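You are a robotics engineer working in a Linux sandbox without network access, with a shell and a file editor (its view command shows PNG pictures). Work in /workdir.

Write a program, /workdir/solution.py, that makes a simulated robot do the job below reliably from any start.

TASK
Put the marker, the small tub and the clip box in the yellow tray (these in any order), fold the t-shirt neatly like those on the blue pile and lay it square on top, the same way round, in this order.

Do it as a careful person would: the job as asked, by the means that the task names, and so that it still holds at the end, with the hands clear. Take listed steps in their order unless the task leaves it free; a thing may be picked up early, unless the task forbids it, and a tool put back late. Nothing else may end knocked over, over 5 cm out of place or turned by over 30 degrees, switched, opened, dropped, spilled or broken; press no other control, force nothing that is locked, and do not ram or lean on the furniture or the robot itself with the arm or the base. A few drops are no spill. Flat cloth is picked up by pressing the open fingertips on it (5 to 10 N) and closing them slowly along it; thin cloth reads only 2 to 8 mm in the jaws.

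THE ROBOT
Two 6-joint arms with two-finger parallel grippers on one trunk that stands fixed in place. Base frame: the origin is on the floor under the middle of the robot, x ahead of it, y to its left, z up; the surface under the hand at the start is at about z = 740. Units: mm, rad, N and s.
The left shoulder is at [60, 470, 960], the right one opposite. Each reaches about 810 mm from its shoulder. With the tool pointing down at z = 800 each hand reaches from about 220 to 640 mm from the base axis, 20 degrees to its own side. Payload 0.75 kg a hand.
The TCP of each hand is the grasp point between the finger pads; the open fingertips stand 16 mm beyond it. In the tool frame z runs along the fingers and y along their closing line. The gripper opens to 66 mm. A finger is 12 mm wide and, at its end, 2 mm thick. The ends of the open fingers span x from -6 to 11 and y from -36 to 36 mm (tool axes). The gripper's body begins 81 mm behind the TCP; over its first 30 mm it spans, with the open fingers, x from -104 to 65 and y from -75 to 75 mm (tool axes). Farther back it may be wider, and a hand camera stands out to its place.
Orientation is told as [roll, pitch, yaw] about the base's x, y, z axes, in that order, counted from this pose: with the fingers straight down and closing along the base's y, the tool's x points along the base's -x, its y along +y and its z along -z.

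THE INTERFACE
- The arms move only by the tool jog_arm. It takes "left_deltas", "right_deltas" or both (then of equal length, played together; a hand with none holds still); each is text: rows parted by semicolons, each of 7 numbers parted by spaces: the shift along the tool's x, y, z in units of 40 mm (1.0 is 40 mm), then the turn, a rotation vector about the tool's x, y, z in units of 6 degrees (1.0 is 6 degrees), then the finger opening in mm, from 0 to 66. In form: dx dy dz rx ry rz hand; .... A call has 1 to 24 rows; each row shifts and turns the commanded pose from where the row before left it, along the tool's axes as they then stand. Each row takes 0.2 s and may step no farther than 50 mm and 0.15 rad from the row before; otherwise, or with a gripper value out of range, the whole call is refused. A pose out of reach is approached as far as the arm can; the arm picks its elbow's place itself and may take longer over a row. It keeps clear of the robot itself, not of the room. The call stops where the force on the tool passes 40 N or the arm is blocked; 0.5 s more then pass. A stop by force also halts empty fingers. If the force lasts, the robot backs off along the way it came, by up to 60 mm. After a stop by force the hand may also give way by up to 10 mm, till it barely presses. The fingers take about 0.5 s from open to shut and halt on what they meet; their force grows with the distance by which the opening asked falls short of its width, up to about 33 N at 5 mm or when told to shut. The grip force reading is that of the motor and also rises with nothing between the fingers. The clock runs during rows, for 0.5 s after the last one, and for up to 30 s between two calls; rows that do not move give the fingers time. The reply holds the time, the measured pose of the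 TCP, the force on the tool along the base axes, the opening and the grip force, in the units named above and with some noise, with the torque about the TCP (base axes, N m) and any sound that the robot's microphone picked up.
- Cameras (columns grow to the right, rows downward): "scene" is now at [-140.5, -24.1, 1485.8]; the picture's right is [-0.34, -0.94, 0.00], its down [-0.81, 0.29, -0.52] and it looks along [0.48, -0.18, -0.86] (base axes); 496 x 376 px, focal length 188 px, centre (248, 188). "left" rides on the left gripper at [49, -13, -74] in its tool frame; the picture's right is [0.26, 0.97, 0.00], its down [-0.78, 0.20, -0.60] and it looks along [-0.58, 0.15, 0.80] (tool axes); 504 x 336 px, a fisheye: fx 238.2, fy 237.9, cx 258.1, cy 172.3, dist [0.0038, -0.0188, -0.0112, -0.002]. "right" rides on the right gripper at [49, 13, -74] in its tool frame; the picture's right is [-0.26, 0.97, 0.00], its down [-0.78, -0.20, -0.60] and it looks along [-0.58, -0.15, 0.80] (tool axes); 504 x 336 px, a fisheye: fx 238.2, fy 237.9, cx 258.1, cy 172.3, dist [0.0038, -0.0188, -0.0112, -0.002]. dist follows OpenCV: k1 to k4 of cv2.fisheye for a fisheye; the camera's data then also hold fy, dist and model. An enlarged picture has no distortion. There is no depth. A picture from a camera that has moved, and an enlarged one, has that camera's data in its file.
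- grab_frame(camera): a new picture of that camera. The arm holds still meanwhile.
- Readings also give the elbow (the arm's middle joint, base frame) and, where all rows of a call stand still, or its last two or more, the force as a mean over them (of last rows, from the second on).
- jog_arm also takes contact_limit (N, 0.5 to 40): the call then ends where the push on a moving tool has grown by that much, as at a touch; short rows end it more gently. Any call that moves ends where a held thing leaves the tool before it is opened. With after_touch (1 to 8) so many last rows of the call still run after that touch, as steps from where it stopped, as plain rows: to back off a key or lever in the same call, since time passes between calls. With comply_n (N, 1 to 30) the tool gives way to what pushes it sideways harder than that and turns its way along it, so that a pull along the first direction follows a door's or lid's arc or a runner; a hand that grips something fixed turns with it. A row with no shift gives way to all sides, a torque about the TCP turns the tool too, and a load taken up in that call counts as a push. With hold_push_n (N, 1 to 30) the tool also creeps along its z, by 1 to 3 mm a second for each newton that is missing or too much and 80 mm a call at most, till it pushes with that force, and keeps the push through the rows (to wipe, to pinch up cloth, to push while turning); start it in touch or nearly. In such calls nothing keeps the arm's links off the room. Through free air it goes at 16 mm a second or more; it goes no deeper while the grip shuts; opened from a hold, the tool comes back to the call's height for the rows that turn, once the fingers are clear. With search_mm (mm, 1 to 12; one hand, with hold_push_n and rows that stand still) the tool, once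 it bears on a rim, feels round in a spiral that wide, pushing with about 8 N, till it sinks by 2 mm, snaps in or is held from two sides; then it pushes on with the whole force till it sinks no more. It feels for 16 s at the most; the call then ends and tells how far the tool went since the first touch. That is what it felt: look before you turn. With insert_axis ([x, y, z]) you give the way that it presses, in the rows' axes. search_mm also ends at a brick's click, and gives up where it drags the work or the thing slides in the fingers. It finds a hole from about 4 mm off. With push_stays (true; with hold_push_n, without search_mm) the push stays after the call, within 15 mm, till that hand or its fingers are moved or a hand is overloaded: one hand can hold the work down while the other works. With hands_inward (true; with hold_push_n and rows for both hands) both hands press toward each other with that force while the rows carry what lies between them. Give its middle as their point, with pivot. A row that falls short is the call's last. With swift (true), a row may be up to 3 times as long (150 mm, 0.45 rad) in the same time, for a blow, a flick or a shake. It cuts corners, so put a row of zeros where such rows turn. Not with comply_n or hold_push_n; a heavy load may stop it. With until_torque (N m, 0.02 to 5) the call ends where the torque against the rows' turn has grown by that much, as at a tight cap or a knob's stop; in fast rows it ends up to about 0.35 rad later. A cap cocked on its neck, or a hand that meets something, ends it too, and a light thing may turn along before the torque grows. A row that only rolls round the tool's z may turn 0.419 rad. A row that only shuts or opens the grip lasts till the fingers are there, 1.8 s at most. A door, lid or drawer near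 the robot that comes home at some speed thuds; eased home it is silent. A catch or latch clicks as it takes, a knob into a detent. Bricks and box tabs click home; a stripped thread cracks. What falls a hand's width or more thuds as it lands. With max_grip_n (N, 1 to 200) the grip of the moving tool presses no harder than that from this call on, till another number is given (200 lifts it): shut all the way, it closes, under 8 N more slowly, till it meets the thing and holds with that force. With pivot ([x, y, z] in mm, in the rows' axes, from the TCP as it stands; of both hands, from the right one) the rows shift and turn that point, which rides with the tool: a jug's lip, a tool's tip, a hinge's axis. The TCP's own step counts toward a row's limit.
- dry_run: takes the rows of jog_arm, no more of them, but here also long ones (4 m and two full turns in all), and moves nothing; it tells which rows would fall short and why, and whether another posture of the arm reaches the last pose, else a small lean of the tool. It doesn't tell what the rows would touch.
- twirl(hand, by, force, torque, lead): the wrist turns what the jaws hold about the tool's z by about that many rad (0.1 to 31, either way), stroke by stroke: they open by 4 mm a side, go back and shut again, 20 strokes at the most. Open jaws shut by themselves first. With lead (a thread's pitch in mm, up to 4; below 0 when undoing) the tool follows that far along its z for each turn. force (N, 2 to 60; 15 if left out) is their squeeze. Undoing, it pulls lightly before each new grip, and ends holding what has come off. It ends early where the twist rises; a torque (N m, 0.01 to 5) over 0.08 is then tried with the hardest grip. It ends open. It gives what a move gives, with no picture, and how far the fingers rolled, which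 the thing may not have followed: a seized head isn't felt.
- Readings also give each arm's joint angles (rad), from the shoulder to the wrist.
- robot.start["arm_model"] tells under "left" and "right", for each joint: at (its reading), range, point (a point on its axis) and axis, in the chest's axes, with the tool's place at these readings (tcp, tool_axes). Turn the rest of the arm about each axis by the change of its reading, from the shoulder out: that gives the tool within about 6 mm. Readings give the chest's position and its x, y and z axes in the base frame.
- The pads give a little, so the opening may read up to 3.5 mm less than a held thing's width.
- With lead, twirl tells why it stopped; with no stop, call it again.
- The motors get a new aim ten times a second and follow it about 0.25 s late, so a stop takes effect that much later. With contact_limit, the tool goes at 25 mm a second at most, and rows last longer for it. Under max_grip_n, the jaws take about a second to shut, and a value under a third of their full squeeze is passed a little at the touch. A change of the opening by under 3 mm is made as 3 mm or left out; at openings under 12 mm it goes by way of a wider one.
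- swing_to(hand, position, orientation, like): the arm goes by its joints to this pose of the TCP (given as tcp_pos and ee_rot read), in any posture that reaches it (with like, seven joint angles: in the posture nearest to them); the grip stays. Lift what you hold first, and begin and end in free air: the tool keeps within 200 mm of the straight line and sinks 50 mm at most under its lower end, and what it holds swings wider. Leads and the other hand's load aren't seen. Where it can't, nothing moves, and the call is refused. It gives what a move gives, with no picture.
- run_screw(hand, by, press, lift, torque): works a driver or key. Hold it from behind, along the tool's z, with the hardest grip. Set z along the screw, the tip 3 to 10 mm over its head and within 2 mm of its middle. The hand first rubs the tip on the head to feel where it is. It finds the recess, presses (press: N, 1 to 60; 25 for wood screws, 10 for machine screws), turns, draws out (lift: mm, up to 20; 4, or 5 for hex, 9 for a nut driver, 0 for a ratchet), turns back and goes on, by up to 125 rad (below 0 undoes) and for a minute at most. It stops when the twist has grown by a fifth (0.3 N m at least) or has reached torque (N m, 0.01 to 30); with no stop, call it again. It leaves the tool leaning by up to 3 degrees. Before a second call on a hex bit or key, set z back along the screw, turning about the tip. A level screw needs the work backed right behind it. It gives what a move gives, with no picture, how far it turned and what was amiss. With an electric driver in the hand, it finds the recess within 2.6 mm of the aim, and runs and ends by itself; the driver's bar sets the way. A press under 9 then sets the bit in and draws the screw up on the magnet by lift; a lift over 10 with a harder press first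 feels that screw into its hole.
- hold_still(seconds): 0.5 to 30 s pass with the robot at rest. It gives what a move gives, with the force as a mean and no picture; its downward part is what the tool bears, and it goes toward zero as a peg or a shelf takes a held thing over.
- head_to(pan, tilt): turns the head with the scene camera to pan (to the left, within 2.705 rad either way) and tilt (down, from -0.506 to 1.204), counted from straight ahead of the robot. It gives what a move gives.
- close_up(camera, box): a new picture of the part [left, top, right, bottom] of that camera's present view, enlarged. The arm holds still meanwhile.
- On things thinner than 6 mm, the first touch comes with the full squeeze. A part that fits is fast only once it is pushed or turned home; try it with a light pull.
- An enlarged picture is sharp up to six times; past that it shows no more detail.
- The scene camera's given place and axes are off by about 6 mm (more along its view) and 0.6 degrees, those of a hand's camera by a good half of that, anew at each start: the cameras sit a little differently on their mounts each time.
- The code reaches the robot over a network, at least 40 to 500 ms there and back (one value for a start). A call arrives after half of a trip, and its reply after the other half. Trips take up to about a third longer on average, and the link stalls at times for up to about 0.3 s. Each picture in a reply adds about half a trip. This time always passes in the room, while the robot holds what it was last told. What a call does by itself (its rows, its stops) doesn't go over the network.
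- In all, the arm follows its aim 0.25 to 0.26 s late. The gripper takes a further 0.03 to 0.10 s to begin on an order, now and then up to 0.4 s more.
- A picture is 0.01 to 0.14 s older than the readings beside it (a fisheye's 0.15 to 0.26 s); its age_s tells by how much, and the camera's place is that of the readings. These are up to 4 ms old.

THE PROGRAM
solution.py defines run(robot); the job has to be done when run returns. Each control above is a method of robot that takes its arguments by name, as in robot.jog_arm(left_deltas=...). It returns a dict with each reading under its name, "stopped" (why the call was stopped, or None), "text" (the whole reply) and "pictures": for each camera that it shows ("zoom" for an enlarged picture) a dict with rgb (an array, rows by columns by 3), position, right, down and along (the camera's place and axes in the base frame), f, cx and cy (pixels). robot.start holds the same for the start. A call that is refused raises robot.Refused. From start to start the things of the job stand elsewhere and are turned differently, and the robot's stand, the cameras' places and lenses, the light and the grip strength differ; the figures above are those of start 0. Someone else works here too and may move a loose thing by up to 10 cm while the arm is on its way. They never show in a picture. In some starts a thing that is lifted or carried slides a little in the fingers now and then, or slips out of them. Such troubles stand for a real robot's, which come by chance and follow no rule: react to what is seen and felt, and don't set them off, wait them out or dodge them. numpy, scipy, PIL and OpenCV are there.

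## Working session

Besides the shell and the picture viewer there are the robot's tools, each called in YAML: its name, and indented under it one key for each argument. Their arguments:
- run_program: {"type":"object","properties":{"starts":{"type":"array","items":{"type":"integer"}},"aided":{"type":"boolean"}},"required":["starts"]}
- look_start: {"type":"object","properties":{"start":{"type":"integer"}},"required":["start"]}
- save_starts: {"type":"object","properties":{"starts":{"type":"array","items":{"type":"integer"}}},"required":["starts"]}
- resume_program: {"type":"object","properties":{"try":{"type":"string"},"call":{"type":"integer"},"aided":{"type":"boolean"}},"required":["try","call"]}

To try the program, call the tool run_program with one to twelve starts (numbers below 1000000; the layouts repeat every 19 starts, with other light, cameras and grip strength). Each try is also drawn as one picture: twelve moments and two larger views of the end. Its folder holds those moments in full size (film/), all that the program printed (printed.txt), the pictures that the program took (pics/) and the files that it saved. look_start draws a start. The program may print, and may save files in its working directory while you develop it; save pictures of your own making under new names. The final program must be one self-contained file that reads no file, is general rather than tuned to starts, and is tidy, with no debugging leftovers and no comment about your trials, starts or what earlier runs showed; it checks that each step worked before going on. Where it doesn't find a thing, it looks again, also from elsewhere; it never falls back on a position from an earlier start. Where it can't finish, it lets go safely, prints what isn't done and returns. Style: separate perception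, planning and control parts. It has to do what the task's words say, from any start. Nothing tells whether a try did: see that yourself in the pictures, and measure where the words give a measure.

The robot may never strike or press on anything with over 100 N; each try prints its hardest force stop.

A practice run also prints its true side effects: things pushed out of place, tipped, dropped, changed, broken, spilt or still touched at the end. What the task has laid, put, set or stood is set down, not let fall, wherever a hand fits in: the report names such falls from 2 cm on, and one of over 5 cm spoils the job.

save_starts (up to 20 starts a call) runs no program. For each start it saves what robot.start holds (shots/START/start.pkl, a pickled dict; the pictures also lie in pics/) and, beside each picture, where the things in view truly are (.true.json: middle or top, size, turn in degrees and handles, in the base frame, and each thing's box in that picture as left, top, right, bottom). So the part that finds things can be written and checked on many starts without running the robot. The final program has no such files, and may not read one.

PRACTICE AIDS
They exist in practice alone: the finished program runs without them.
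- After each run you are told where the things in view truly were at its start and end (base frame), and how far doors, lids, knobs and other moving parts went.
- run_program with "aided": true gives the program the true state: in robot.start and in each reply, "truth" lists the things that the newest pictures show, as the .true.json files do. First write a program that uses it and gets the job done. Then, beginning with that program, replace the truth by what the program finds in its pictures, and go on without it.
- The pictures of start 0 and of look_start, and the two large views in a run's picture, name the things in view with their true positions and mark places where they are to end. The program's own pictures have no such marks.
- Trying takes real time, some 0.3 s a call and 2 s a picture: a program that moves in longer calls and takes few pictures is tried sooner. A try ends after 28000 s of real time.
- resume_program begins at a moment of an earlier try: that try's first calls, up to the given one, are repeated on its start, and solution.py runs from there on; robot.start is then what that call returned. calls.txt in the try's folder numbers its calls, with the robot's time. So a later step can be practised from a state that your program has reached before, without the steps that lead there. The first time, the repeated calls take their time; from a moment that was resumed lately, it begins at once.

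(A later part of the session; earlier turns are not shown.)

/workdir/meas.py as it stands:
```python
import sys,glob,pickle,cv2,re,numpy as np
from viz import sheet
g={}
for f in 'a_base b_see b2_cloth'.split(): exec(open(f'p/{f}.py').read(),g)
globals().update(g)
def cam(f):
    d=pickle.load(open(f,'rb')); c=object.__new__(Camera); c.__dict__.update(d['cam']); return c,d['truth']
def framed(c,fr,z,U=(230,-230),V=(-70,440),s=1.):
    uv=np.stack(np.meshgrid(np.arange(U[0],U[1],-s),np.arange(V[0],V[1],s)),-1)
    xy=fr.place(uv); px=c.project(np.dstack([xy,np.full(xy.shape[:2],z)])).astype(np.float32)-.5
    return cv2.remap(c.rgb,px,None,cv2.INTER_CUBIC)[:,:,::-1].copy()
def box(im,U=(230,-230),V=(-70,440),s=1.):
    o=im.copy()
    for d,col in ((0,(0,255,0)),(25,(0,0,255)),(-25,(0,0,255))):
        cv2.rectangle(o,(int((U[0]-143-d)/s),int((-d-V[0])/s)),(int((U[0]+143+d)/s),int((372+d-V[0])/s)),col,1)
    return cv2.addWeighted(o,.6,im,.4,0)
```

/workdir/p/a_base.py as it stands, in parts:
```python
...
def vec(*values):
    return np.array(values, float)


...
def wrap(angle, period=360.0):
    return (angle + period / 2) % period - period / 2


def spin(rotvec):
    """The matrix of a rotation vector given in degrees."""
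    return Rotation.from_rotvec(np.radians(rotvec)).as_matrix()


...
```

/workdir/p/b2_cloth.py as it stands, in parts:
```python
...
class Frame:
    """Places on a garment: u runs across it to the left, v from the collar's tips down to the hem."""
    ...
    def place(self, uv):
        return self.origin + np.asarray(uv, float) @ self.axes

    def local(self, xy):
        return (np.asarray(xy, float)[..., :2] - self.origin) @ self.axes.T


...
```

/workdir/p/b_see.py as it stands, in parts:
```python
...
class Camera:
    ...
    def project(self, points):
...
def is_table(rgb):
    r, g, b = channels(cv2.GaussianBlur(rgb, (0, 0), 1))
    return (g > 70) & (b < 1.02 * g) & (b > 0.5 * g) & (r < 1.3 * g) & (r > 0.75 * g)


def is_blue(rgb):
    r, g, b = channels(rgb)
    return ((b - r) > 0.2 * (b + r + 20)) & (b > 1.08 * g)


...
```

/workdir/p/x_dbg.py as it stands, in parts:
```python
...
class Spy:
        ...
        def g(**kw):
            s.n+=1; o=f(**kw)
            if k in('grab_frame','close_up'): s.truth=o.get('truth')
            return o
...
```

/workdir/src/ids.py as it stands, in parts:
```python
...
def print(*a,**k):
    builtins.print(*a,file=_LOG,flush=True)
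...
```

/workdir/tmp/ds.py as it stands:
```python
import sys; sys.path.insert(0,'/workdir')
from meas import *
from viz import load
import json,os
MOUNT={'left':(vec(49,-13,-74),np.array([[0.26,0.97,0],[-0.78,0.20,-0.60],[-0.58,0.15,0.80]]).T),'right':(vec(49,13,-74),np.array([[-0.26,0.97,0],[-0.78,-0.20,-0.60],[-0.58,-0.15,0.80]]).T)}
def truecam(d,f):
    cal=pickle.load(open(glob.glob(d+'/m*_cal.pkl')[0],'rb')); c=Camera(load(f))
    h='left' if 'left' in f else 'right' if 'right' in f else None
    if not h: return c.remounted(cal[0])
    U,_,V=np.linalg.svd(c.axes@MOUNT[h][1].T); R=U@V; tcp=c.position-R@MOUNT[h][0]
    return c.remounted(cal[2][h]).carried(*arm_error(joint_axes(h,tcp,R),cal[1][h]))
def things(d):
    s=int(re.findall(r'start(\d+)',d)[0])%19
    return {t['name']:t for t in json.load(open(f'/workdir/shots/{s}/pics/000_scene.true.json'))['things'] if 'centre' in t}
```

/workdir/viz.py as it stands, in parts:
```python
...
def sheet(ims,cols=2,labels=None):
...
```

View /workdir/tmp/a.png

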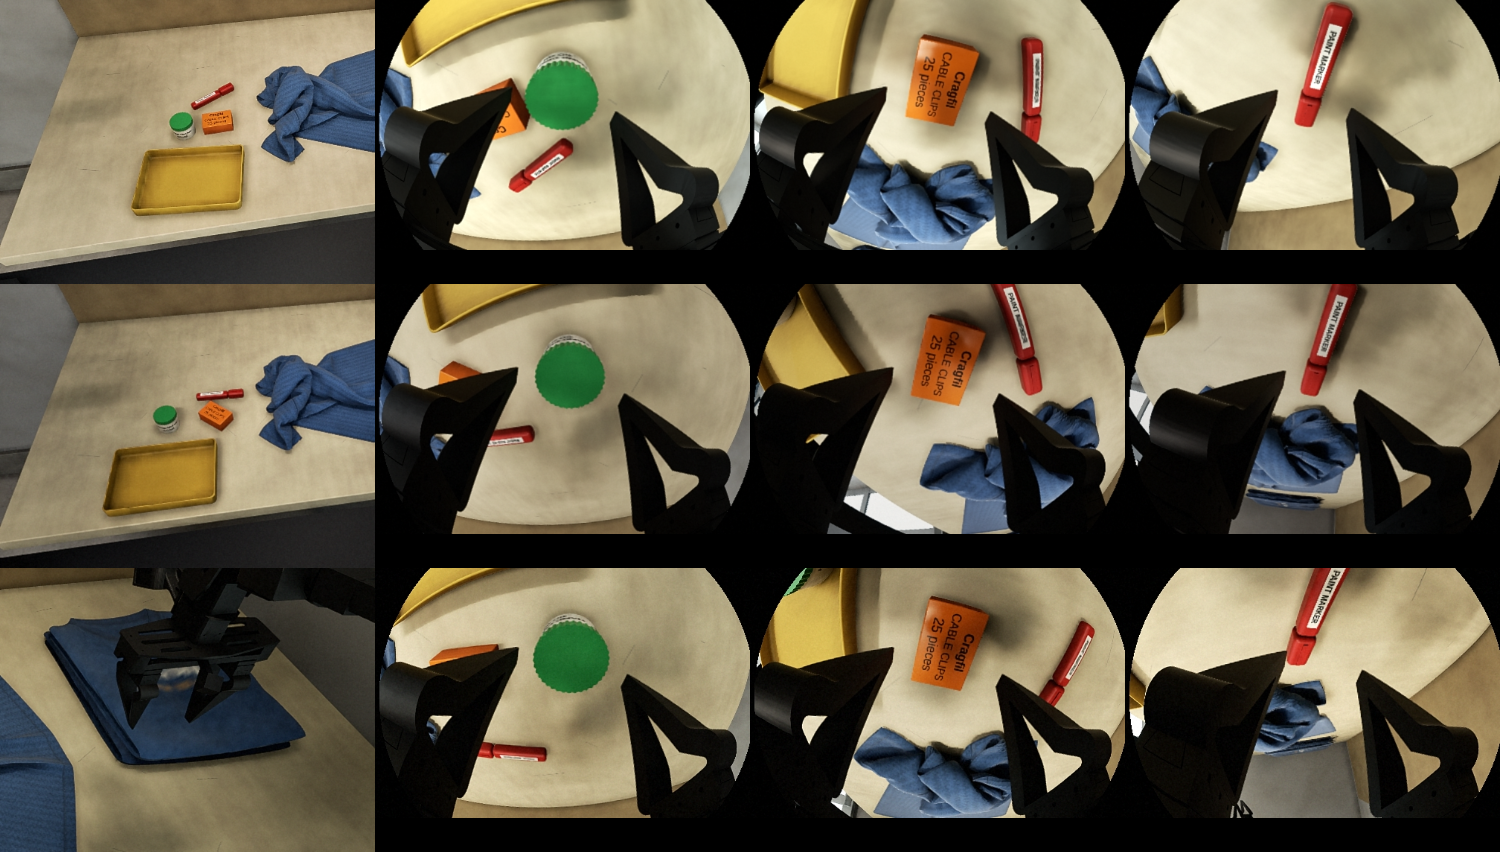

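View /workdir/tmp/b.png

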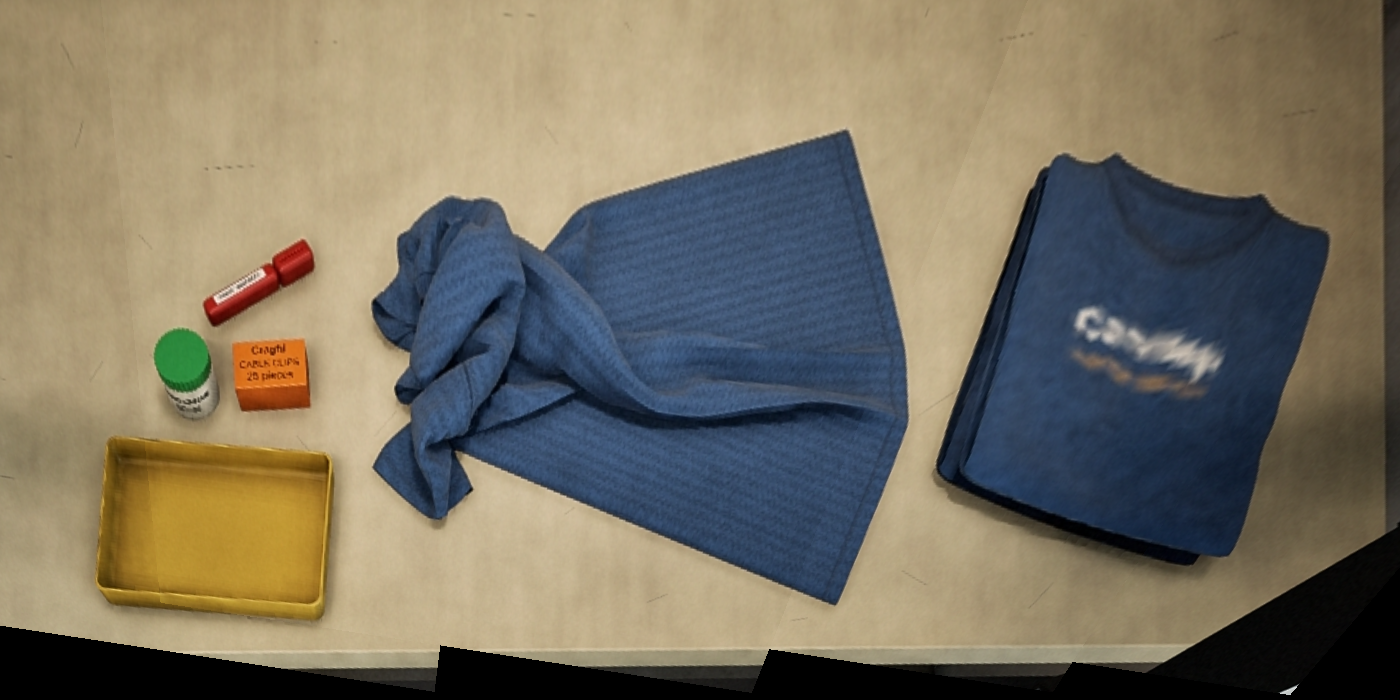

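```bash
cd /workdir; cat > tmp/pile.py <<'E'
import sys; sys.path.insert(0,'tmp')
from ds import *
ims=[];lab=[];acc=[]
for d in sorted(glob.glob('runs/019_*')):
    fs=sorted(glob.glob(d+'/m*zoom_pile.pkl'))
    for f in fs[-1:]:
        c,T=cam(f); P=sorted([t for t in T if t['name'].startswith('folded')],key=lambda t:-t['centre'][2])
        if len(P)<2: continue
        fr=Frame(P[0]['centre'][:2],P[0]['yaw']+90); fr=Frame(fr.place((0,-186)),fr.angle)
        print(d,fr.local(P[1]['centre'])-(0,186),P[1]['yaw']-P[0]['yaw'],P[0]['size'])
        im=framed(c,fr,777); acc.append(im); ims.append(box(im)); lab.append(d[9:])
m=np.mean(acc,0).astype(np.uint8)
cv2.imwrite('tmp/a.png',sheet([box(m)]+ims[:5],3,['mean']+lab))
B=is_blue(m[:,:,::-1])
for u in range(-140,141,10): print(u,np.argmax(B[:,230-u])-70,end=' | ')
print()
for v in range(20,380,20): print(v,230-(459-np.argmax(B[v+70,::-1])),end=' | ')
E
python3 tmp/pile.py; grep -h tilts runs/019_start7/log.txt; python3 - <<'E'
import sys; sys.path.insert(0,'/workdir/tmp')
from ds import *
# hue / saturation of things
for d in sorted(glob.glob('/workdir/runs/01[49]_*')):
    c=truecam(d,d+'/pics/006_zoom.png'); T=things(d); hsv=cv2.cvtColor(c.rgb.astype(np.float32)/255,cv2.COLOR_RGB2HSV); o=[]
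    for n,t in T.items():
        if n not in('marker','small tub','clip box','yellow tray'): continue
        s=np.array(t['size']); g=np.stack(np.meshgrid(*[np.linspace(-.42,.42,12)]*2),-1).reshape(-1,2)*s[:2]*(0.7 if n=='small tub' else 1)
        p=np.c_[t['centre'][:2]+g@spin(vec(0,0,t['yaw']))[:2,:2].T,np.full(len(g),t['foot_top_z'][1] if n=='small tub' else t['centre'][2])]
        px=c.project(p).astype(int); px=px[(px[:,0]<496)&(px[:,0]>=0)&(px[:,1]<376)]; v=hsv[px[:,1],px[:,0]]
        if len(v)<5: continue
        v=v[v[:,1]>0.5]; h=wrap(v[:,0]) 
        o.append(f"{n[:5]} h{np.percentile(h,5):.0f}-{np.percentile(h,95):.0f} s{np.percentile(v[:,1],20):.2f}")
    tb=hsv[is_table(c.rgb)]; print(d[-11:],' '.join(o),f"table h{np.median(tb[:,0]):.0f} s{np.median(tb[:,1]):.2f} {np.percentile(tb[:,1],99):.2f}")
E
```

```text
runs/019_start0 [-101.22679792  -48.56063614] 0.0 [286.0, 372.0, 20.0]
runs/019_start10 [  3.7631786  -15.58327587] -3.0 [286.0, 372.0, 20.0]
runs/019_start11 [  3.32658705 -15.65036161] -2.0 [286.0, 372.0, 20.0]
runs/019_start12 [  8.48030707 -13.34482642] -3.0 [286.0, 372.0, 20.0]
runs/019_start13 [  6.29737601 -13.94069781] -2.0 [286.0, 372.0, 20.0]
runs/019_start16 [  7.49669713 -14.69011682] -3.0 [286.0, 372.0, 20.0]
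runs/019_start2 [ -4.73745238 -15.08497746] -4.0 [286.0, 372.0, 20.0]
runs/019_start4 [ -1.56415095 -16.68992007] -2.0 [286.0, 372.0, 20.0]
runs/019_start6 [  7.49669713 -14.69011682] -2.0 [286.0, 372.0, 20.0]
runs/019_start7 [  6.29737601 -13.94069781] -2.0 [286.0, 372.0, 20.0]
runs/019_start9 [  2.50295144 -15.80301345] -3.0 [286.0, 372.0, 20.0]
-140 -70 | -130 45 | -120 43 | -110 43 | -100 41 | -90 40 | -80 35 | -70 25 | -60 29 | -50 33 | -40 35 | -30 37 | -20 38 | -10 39 | 0 39 | 10 39 | 20 39 | 30 38 | 40 36 | 50 35 | 60 32 | 70 28 | 80 35 | 90 43 | 100 45 | 110 45 | 120 45 | 130 46 | 140 -70 | 
20 -229 | 40 -98 | 60 -136 | 80 -136 | 100 -135 | 120 -135 | 140 -135 | 160 -136 | 180 -135 | 200 -133 | 220 -133 | 240 -133 | 260 -131 | 280 -132 | 300 -133 | 320 -134 | 340 -134 | 360 -133 | tilts {'left': (array([ 1.1, -1.3]), np.float64(0.0)), 'right': (array([-7.1,  3. ]), np.float64(0.0))}
tilts {'left': (array([31.7,  1.6]), np.float64(0.0)), 'right': (array([0., 0.]), np.float64(0.0))}
tilts {'right': (array([16.9,  3.6]), np.float64(0.0)), 'left': (array([22.5,  0. ]), np.float64(0.024826258842169935))}
/014_start0 marke h4-6 s0.81 small h130-131 s0.68 clip  h12-29 s0.75 yello h40-45 s0.72 table h44 s0.29 0.51
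014_start10 marke h0-6 s0.83 small h133-135 s0.74 clip  h11-23 s0.79 yello h39-42 s0.76 table h44 s0.28 0.34
014_start11 marke h3-8 s0.75 small h129-132 s0.71 clip  h20-26 s0.84 yello h39-43 s0.77 table h45 s0.33 0.53
014_start12 marke h2-6 s0.71 small h132-135 s0.71 clip  h20-25 s0.84 yello h39-43 s0.74 table h43 s0.27 0.48
014_start13 marke h2-7 s0.82 small h132-135 s0.75 clip  h8-25 s0.80 yello h41-44 s0.75 table h49 s0.27 0.34
014_start16 marke h2-6 s0.75 small h133-134 s0.73 clip  h16-25 s0.78 yello h40-43 s0.75 table h47 s0.26 0.46
/014_start2 marke h2-4 s0.75 small h136-138 s0.75 clip  h11-25 s0.77 yello h42-45 s0.72 table h51 s0.20 0.41
/014_start3 marke h2-6 s0.69 small h133-135 s0.72 clip  h19-25 s0.86 yello h38-41 s0.76 table h41 s0.29 0.48
/014_start4 marke h3-5 s0.74 small h134-135 s0.70 clip  h18-26 s0.79 yello h39-43 s0.73 table h43 s0.24 0.46
/014_start6 marke h0-8 s0.73 small h132-134 s0.72 clip  h15-24 s0.84 yello h38-42 s0.76 table h41 s0.30 0.49
/014_start7 marke h2-5 s0.72 small h132-133 s0.72 clip  h19-23 s0.86 yello h38-40 s0.77 table h40 s0.31 0.48
/014_start9 marke h3-6 s0.75 small h130-132 s0.68 clip  h21-27 s0.80 yello h38-42 s0.74 table h40 s0.30 0.51
/019_start0 marke h3-6 s0.80 small h130-131 s0.68 clip  h12-29 s0.74 yello h39-45 s0.72 table h44 s0.29 0.51
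019_start10 marke h0-6 s0.84 small h134-135 s0.74 clip  h6-23 s0.79 yello h39-42 s0.76 table h44 s0.28 0.34
019_start11 marke h3-10 s0.74 small h129-132 s0.71 clip  h19-26 s0.84 yello h39-43 s0.77 table h45 s0.33 0.53
019_start12 marke h1-6 s0.70 small h132-136 s0.71 clip  h17-25 s0.83 yello h38-43 s0.74 table h43 s0.27 0.47
019_start13 marke h1-7 s0.84 small h132-135 s0.75 clip  h13-25 s0.81 yello h41-44 s0.75 table h49 s0.27 0.34
019_start16 marke h3-6 s0.75 small h133-135 s0.73 clip  h10-25 s0.78 yello h40-43 s0.75 table h47 s0.27 0.46
/019_start2 marke h2-4 s0.77 small h136-138 s0.75 clip  h11-25 s0.78 yello h41-45 s0.72 table h51 s0.20 0.41
/019_start3 marke h3-6 s0.68 small h133-135 s0.72 clip  h19-25 s0.86 yello h38-41 s0.76 table h41 s0.29 0.48
/019_start4 marke h3-5 s0.71 small h134-135 s0.71 clip  h18-26 s0.79 yello h39-43 s0.73 table h43 s0.24 0.46
/019_start6 marke h0-6 s0.72 small h132-134 s0.72 clip  h15-24 s0.82 yello h38-42 s0.76 table h41 s0.30 0.49
/019_start7 marke h2-5 s0.73 small h132-133 s0.72 clip  h19-23 s0.85 yello h38-40 s0.77 table h39 s0.31 0.48
/019_start9 marke h3-6 s0.76 small h130-132 s0.68 clip  h20-26 s0.82 yello h38-42 s0.74 table h40 s0.30 0.51
```

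View /workdir/tmp/a.png

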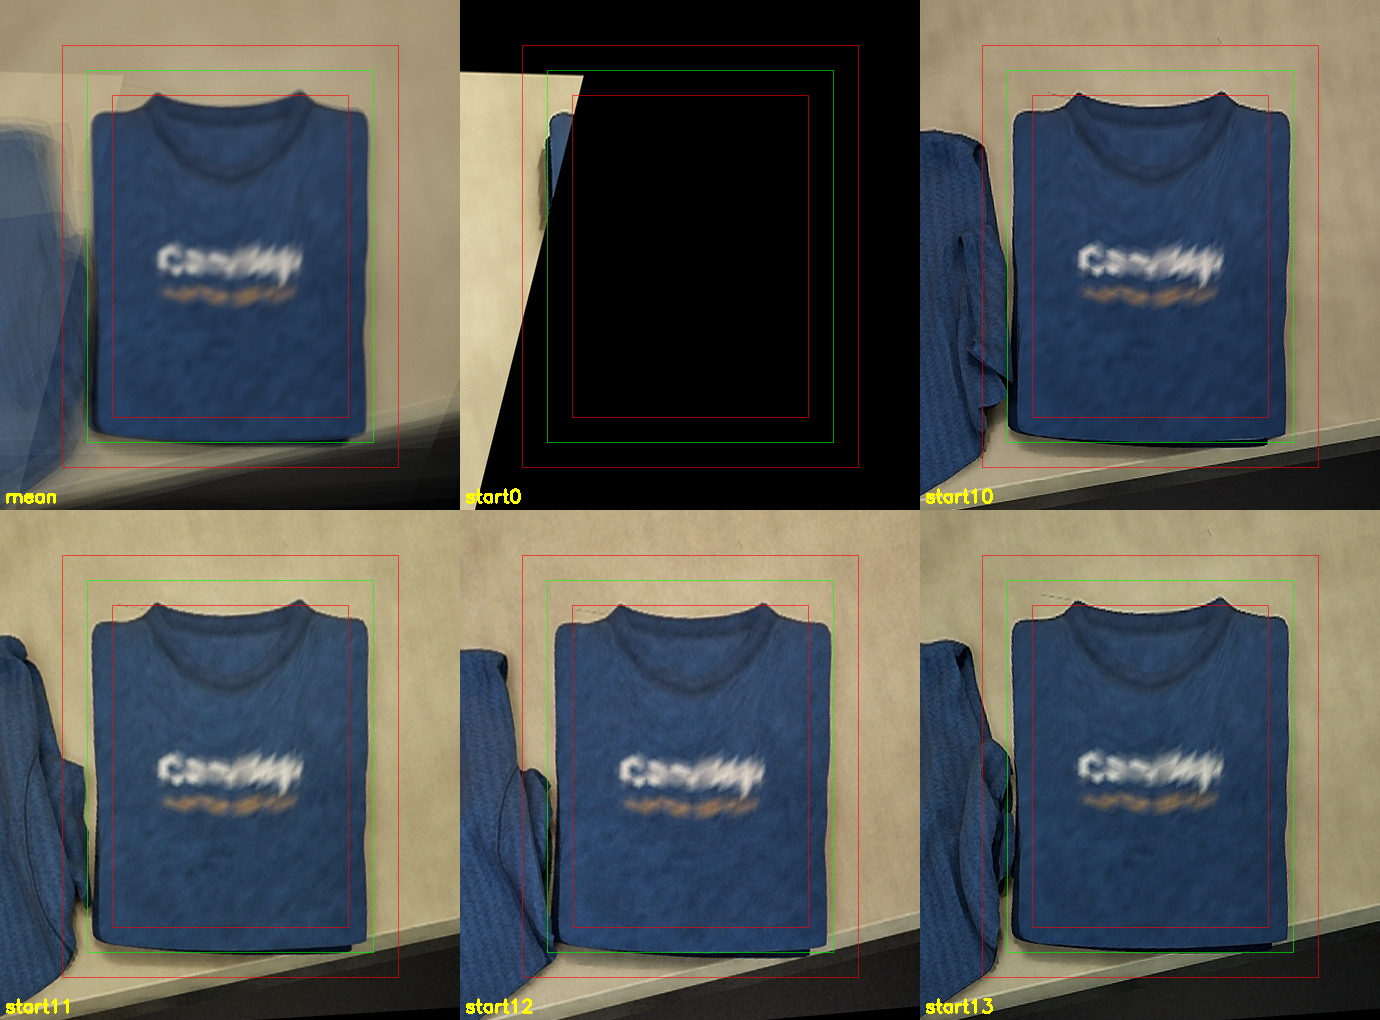

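```bash
cd /workdir && ls && cat mk.sh && wc -l p/* && cat p/a_base.py p/b_see.py
```

```text
big.py
cal0.py
cal1.py
cal2.py
cal3.py
cal4.py
cal5.py
cal6.py
fake.py
meas.py
mk.sh
mkres.py
mock.py
ms.py
multi.py
p
pics
pics.py
pz.py
runs
sag.py
shots
solution.py
src
start0
tcl.py
tmp
viz.py
#!/bin/bash
cd /workdir/p; cat "$@" > ../solution.py; python3 -c "import ast;ast.parse(open('../solution.py').read())"
  104 p/a_base.py
   81 p/b2_cloth.py
  196 p/b_see.py
    9 p/c2_shirt.py
   38 p/c_plan.py
  216 p/d_ctl.py
   17 p/x1.py
   43 p/x2.py
   91 p/x3.py
   70 p/x4.py
   22 p/x5.py
  108 p/x6.py
   74 p/x_dbg.py
   61 p/x_lib.py
    1 p/x_res.py
 1131 total
"""Puts three small things in a tray, folds a t-shirt and lays it on the pile.

Units are mm and degrees, in the base frame.  A hand's place is that of its fingertips.
"""
import cv2
import numpy as np
from scipy import ndimage
from scipy.optimize import least_squares
from scipy.spatial.transform import Rotation

LEFT, RIGHT = HANDS = ('left', 'right')
SIDE = {LEFT: 1, RIGHT: -1}
TABLE = 740.0
TABLE_FRONT = 240.0

UPPER_ARM, FOREARM, WRIST_TO_TCP, TCP_TO_TIP = 305.9, 300.0, 200.0, 16.0
UPPER_ARM_BEND = 0.1974
SHOULDER = {hand: np.array([60.0, 470.0 * SIDE[hand], 960.0]) for hand in HANDS}
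TOOL_DOWN = np.diag([-1.0, 1.0, -1.0])
OPEN = 66.0


class Failure(Exception):
    """A step did not work and cannot be put right."""


# ---------------------------------------------------------------- geometry

def vec(*values):
    return np.array(values, float)


def at(xy, height=0.0):
    """The point that lies height above the table at xy."""
    return vec(xy[0], xy[1], TABLE + height)


def norm(v):
    return np.linalg.norm(v, axis=-1)


def unit(v):
    return v / (norm(v) + 1e-9)


def limited(v, most):
    return v * min(1.0, most / (norm(v) + 1e-9))


def heading(v):
    return np.degrees(np.arctan2(v[1], v[0]))


def toward(angle):
    return vec(np.cos(np.radians(angle)), np.sin(np.radians(angle)))


def wrap(angle, period=360.0):
    return (angle + period / 2) % period - period / 2


def spin(rotvec):
    """The matrix of a rotation vector given in degrees."""
    return Rotation.from_rotvec(np.radians(rotvec)).as_matrix()


def spin_of(matrix):
    return np.degrees(Rotation.from_matrix(matrix).as_rotvec())


def azimuth(hand, point):
    return heading(np.asarray(point)[:2] - SHOULDER[hand][:2])


def arm_angles(hand, wrist):
    """Distance of the wrist from the shoulder, the shoulder's angle and the forearm's direction."""
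    offset = wrist - SHOULDER[hand]
    radius, distance = norm(offset[..., :2]), norm(offset)
    span = np.clip(distance, 20.0, UPPER_ARM + FOREARM - 0.1)
    slope = np.arctan2(radius, offset[..., 2])
    at_shoulder = np.arccos((UPPER_ARM ** 2 + span ** 2 - FOREARM ** 2) / (2 * UPPER_ARM * span))
    at_wrist = np.arccos((FOREARM ** 2 + span ** 2 - UPPER_ARM ** 2) / (2 * FOREARM * span))
    level = np.sin(slope + at_wrist) / np.maximum(radius, 1.0)
    forearm = np.stack([offset[..., 0] * level, offset[..., 1] * level, np.cos(slope + at_wrist)], -1)
    return distance, slope - at_shoulder - UPPER_ARM_BEND, forearm


def joint_axes(hand, tcp, axes):
    """Direction and a point of each of the six joint axes, from the shoulder out."""
    wrist = tcp - WRIST_TO_TCP * axes[:, 2]
    forearm = arm_angles(hand, wrist)[2]
    across = vec(*toward(azimuth(hand, wrist) + 90), 0)
    return [(vec(0, 0, 1), SHOULDER[hand]), (across, SHOULDER[hand]), (across, wrist - FOREARM * forearm),
            (forearm, wrist), (unit(np.cross(forearm, axes[:, 2])), wrist), (axes[:, 2], wrist)]


def arm_error(joints, error):
    """The motion (matrix, shift) from the read to the true tool, for six joint offsets and a shift."""
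    matrix, shift = np.eye(3), error[6:9].copy()
    for turn, (_, point) in zip(spin([axis * offset for (axis, _), offset in zip(joints, error)]), joints):
        shift += matrix @ (point - turn @ point)
        matrix = matrix @ turn
    return matrix, shift


# ---------------------------------------------------------------- perception: cameras

class Camera:
    """A picture with the place and lens of the camera that took it."""

    def __init__(self, picture):
        self.rgb = np.ascontiguousarray(picture['rgb'])
        self.position = np.array(picture['position'], float)
        self.axes = np.array([picture[key] for key in ('right', 'down', 'along')], float).T
        self.focal = vec(picture['f'], picture.get('fy', picture['f']))
        self.centre = vec(picture['cx'], picture['cy'])
        self.fisheye = picture['dist'] if picture.get('model') == 'fisheye' else None

    def placed(self, position, axes):
        other = object.__new__(Camera)
        other.__dict__.update(self.__dict__, position=position, axes=axes)
        return other

    def remounted(self, error):
        """The camera turned and shifted along its own axes."""
        return self.placed(self.position + self.axes @ error[3:6], self.axes @ spin(error[:3]))

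    def carried(self, matrix, shift):
        return self.placed(matrix @ self.position + shift, matrix @ self.axes)

    def local(self, points):
        return (points - self.position) @ self.axes

    def project(self, points):
        local = self.local(points)
        flat, depth = local[..., :2], local[..., 2]
        if self.fisheye is None:
            scale, seen = 1 / np.maximum(depth, 1.0), depth > 1
        else:
            radius = norm(flat) + 1e-9
            angle = np.arctan2(radius, depth)
            scale, seen = angle * np.polyval([*self.fisheye[::-1], 1], angle ** 2) / radius, angle < 1.0
        return np.where(seen[..., None], self.centre + self.focal * flat * scale[..., None], -99.0)

    def hit(self, rays, z=TABLE):
        """Where rays, given in the camera's axes, meet the level z."""
        rays = rays @ self.axes.T
        return (self.position + rays * ((z - self.position[2]) / rays[..., 2:]))[..., :2]


class Map:
    """A grid over a part of the table, for views from above: rows run along -x, columns along -y."""

    def __init__(self, x_range, y_range, step):
        self.corner, self.step = vec(x_range[1], y_range[1]), step
        self.xy = np.stack(np.meshgrid(np.arange(x_range[1], x_range[0], -step),
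                                       np.arange(y_range[1], y_range[0], -step), indexing='ij'), -1)

    def sample(self, camera, image, z=TABLE):
        """The image laid onto the level z, and where it covers the grid."""
        pixel = camera.project(np.dstack([self.xy, np.full(self.xy.shape[:2], z)])).astype(np.float32) - 0.5
        covered = np.all((pixel > 1) & (pixel < vec(*image.shape[1::-1]) - 2), -1)
        return cv2.remap(image, pixel, None, cv2.INTER_LINEAR), covered

    def view(self, cameras, z=TABLE):
        out = np.zeros(self.xy.shape[:2] + (3,), np.uint8)
        for camera in cameras:
            image, covered = self.sample(camera, camera.rgb, z)
            out[covered] = image[covered]
        return out

    def place(self, cells):
        """xy of cells given as OpenCV points (column, row)."""
        return self.corner - self.step * np.asarray(cells, float)[..., ::-1]

    def cell(self, xy):
        return ((self.corner - np.asarray(xy)[..., :2]) / self.step)[..., ::-1]


def channels(rgb):
    return np.moveaxis(rgb.astype(np.float32), -1, 0)


def is_table(rgb):
    r, g, b = channels(cv2.GaussianBlur(rgb, (0, 0), 1))
    return (g > 70) & (b < 1.02 * g) & (b > 0.5 * g) & (r < 1.3 * g) & (r > 0.75 * g)


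def is_blue(rgb):
    r, g, b = channels(rgb)
    return ((b - r) > 0.2 * (b + r + 20)) & (b > 1.08 * g)


def blobs(mask, least=1):
    """The connected parts of a mask that have at least so many cells, the largest first."""
    _, labels, stats, _ = cv2.connectedComponentsWithStats(mask.astype(np.uint8))
    areas = stats[1:, cv2.CC_STAT_AREA]
    return [labels == k + 1 for k in np.argsort(-areas) if areas[k] >= least]


def outline(grid, blob):
    contours = cv2.findContours(blob.astype(np.uint8), cv2.RETR_EXTERNAL, cv2.CHAIN_APPROX_NONE)[0]
    return grid.place(max(contours, key=len)[:, 0])


# ---------------------------------------------------------------- perception: calibration

class Calibration:
    """Finds the offsets of the joints and the camera mounts from the grain of the table top,
    which the hands' cameras and the scene camera see alike."""

    PATCH = 22
    SCENE_SPREAD = [0.4] * 3 + [4.5] * 3
    ARM_SPREAD = [1, 1, 1, 3, 3, 3] + [10, 10, 3] + [0.25] * 3 + [2.5] * 3

    def __init__(self):
        self.scene = np.zeros(6)
        self.arm = {hand: np.zeros(9) for hand in HANDS}
        self.mount = {hand: np.zeros(6) for hand in HANDS}
        self.grid = Map((TABLE_FRONT + 10, 900), (-985, 510), 1.5)

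    def tool_error(self, hand, tcp, axes):
        return arm_error(joint_axes(hand, tcp, axes), self.arm[hand])

    def grain(self, camera):
        brightness = np.log(camera.rgb[..., :2].mean(-1, dtype=np.float32) + 10)
        bare = cv2.erode(is_table(camera.rgb).astype(np.float32), np.ones((7, 7)))
        both, covered = self.grid.sample(camera, np.dstack([brightness, bare]))
        weight = (covered & (both[..., 1] > 0.9)).astype(np.float32)
        if camera.fisheye is not None:
            weight *= norm(self.grid.xy - camera.position[:2]) < 2 * (camera.position[2] - TABLE)
        fine, coarse = (cv2.GaussianBlur(both[..., 0] * weight, (0, 0), sigma)
                        / (cv2.GaussianBlur(weight, (0, 0), sigma) + 1e-4) for sigma in (1.3, 6))
        return np.clip(fine - coarse, -0.03, 0.03) * weight, weight

    def match(self, camera, reference, search):
        """Rays of the camera to patches of the table, and the patches' places in the reference."""
        grain, weight = self.grain(camera)
        half, margin = self.PATCH, self.PATCH + search
        usable = cv2.blur(weight * reference[1], (2 * half, 2 * half)) > 0.8
        rays, places = [], []
        for row in range(margin, grain.shape[0] - margin, half):
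            for col in range(margin, grain.shape[1] - margin, half):
                if not usable[row, col]:
                    continue
                score = cv2.matchTemplate(reference[0][row - margin:row + margin, col - margin:col + margin],
                                          grain[row - half:row + half, col - half:col + half], cv2.TM_CCOEFF_NORMED)
                _, best, _, (u, v) = cv2.minMaxLoc(score)
                if best > 0.35 and 0 < u < 2 * search and 0 < v < 2 * search:
                    fine = [(a - c) / (2 * (a - 2 * b + c) - 1e-9) for a, b, c in (score[v, u - 1:u + 2], score[v - 1:v + 2, u])]
                    rays.append(camera.local(at(self.grid.xy[row, col])))
                    places.append(self.grid.place(vec(col + u, row + v) - search + fine))
        return np.array(rays), np.array(places)

    def register(self, camera, reference):
        """Matches from coarse to fine; None if too few patches agree."""
        error = np.zeros(6)
        for search, tolerances in ((30, (10, 3, 1.5)), (8, (1.5,)), (4, (1.5,))):
            rays, places = self.match(camera.remounted(error), reference, search)
            if len(rays) < 10:
                return None
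            for tolerance in tolerances:
                error = least_squares(lambda e: np.r_[(camera.remounted(e).hit(rays) - places).ravel(), e[:3] / 5, e[3:] / 15],
                                      error, loss='cauchy', f_scale=tolerance).x
        agree = norm(camera.remounted(error).hit(rays) - places) < 2.5
        return (rays[agree], places[agree]) if agree.sum() >= max(20, 0.7 * len(agree)) else None

    def solve(self, scene_views, shots):
        """shots: (hand, read TCP, read tool axes, camera).  Tells whether there was enough to go by."""
        reference = np.zeros((2,) + self.grid.xy.shape[:2], np.float32)
        for view in scene_views:
            seen = np.array(self.grain(view))
            reference = np.where(seen[1] > 0, seen, reference)
        scene, pairs = scene_views[0], []
        for hand, tcp, axes, camera in shots:
            found = self.register(camera, reference)
            if found:
                scene_rays = scene.local(np.c_[found[1], np.full(len(found[1]), TABLE)])
                pairs.append((hand, joint_axes(hand, tcp, axes), camera, found[0], scene_rays))
        if any(sum(pair[0] == hand for pair in pairs) < 3 for hand in HANDS):
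            return False
        spread = vec(*self.SCENE_SPREAD, *self.ARM_SPREAD, *self.ARM_SPREAD)
        usual = {hand: vec(450, 300 * SIDE[hand], 800) for hand in HANDS}

        def misfit(values):
            self.scene = values[:6]
            self.arm = {LEFT: values[6:15], RIGHT: values[21:30]}
            self.mount = {LEFT: values[15:21], RIGHT: values[30:36]}
            true_scene, out = scene.remounted(self.scene), [values / spread]
            for hand, joints, camera, rays, scene_rays in pairs:
                true = camera.remounted(self.mount[hand]).carried(*arm_error(joints, self.arm[hand]))
                out.append((true.hit(rays) - true_scene.hit(scene_rays)).ravel() / 2.5)
            for hand, tcp in usual.items():
                matrix, shift = self.tool_error(hand, tcp, TOOL_DOWN)
                out.append((matrix @ tcp + shift - tcp) * vec(0.3, 0.3, 1.5))
            return np.concatenate(out)

        misfit(least_squares(misfit, np.zeros(len(spread)), loss='soft_l1', x_scale=spread, ftol=1e-4).x)
        return True
```

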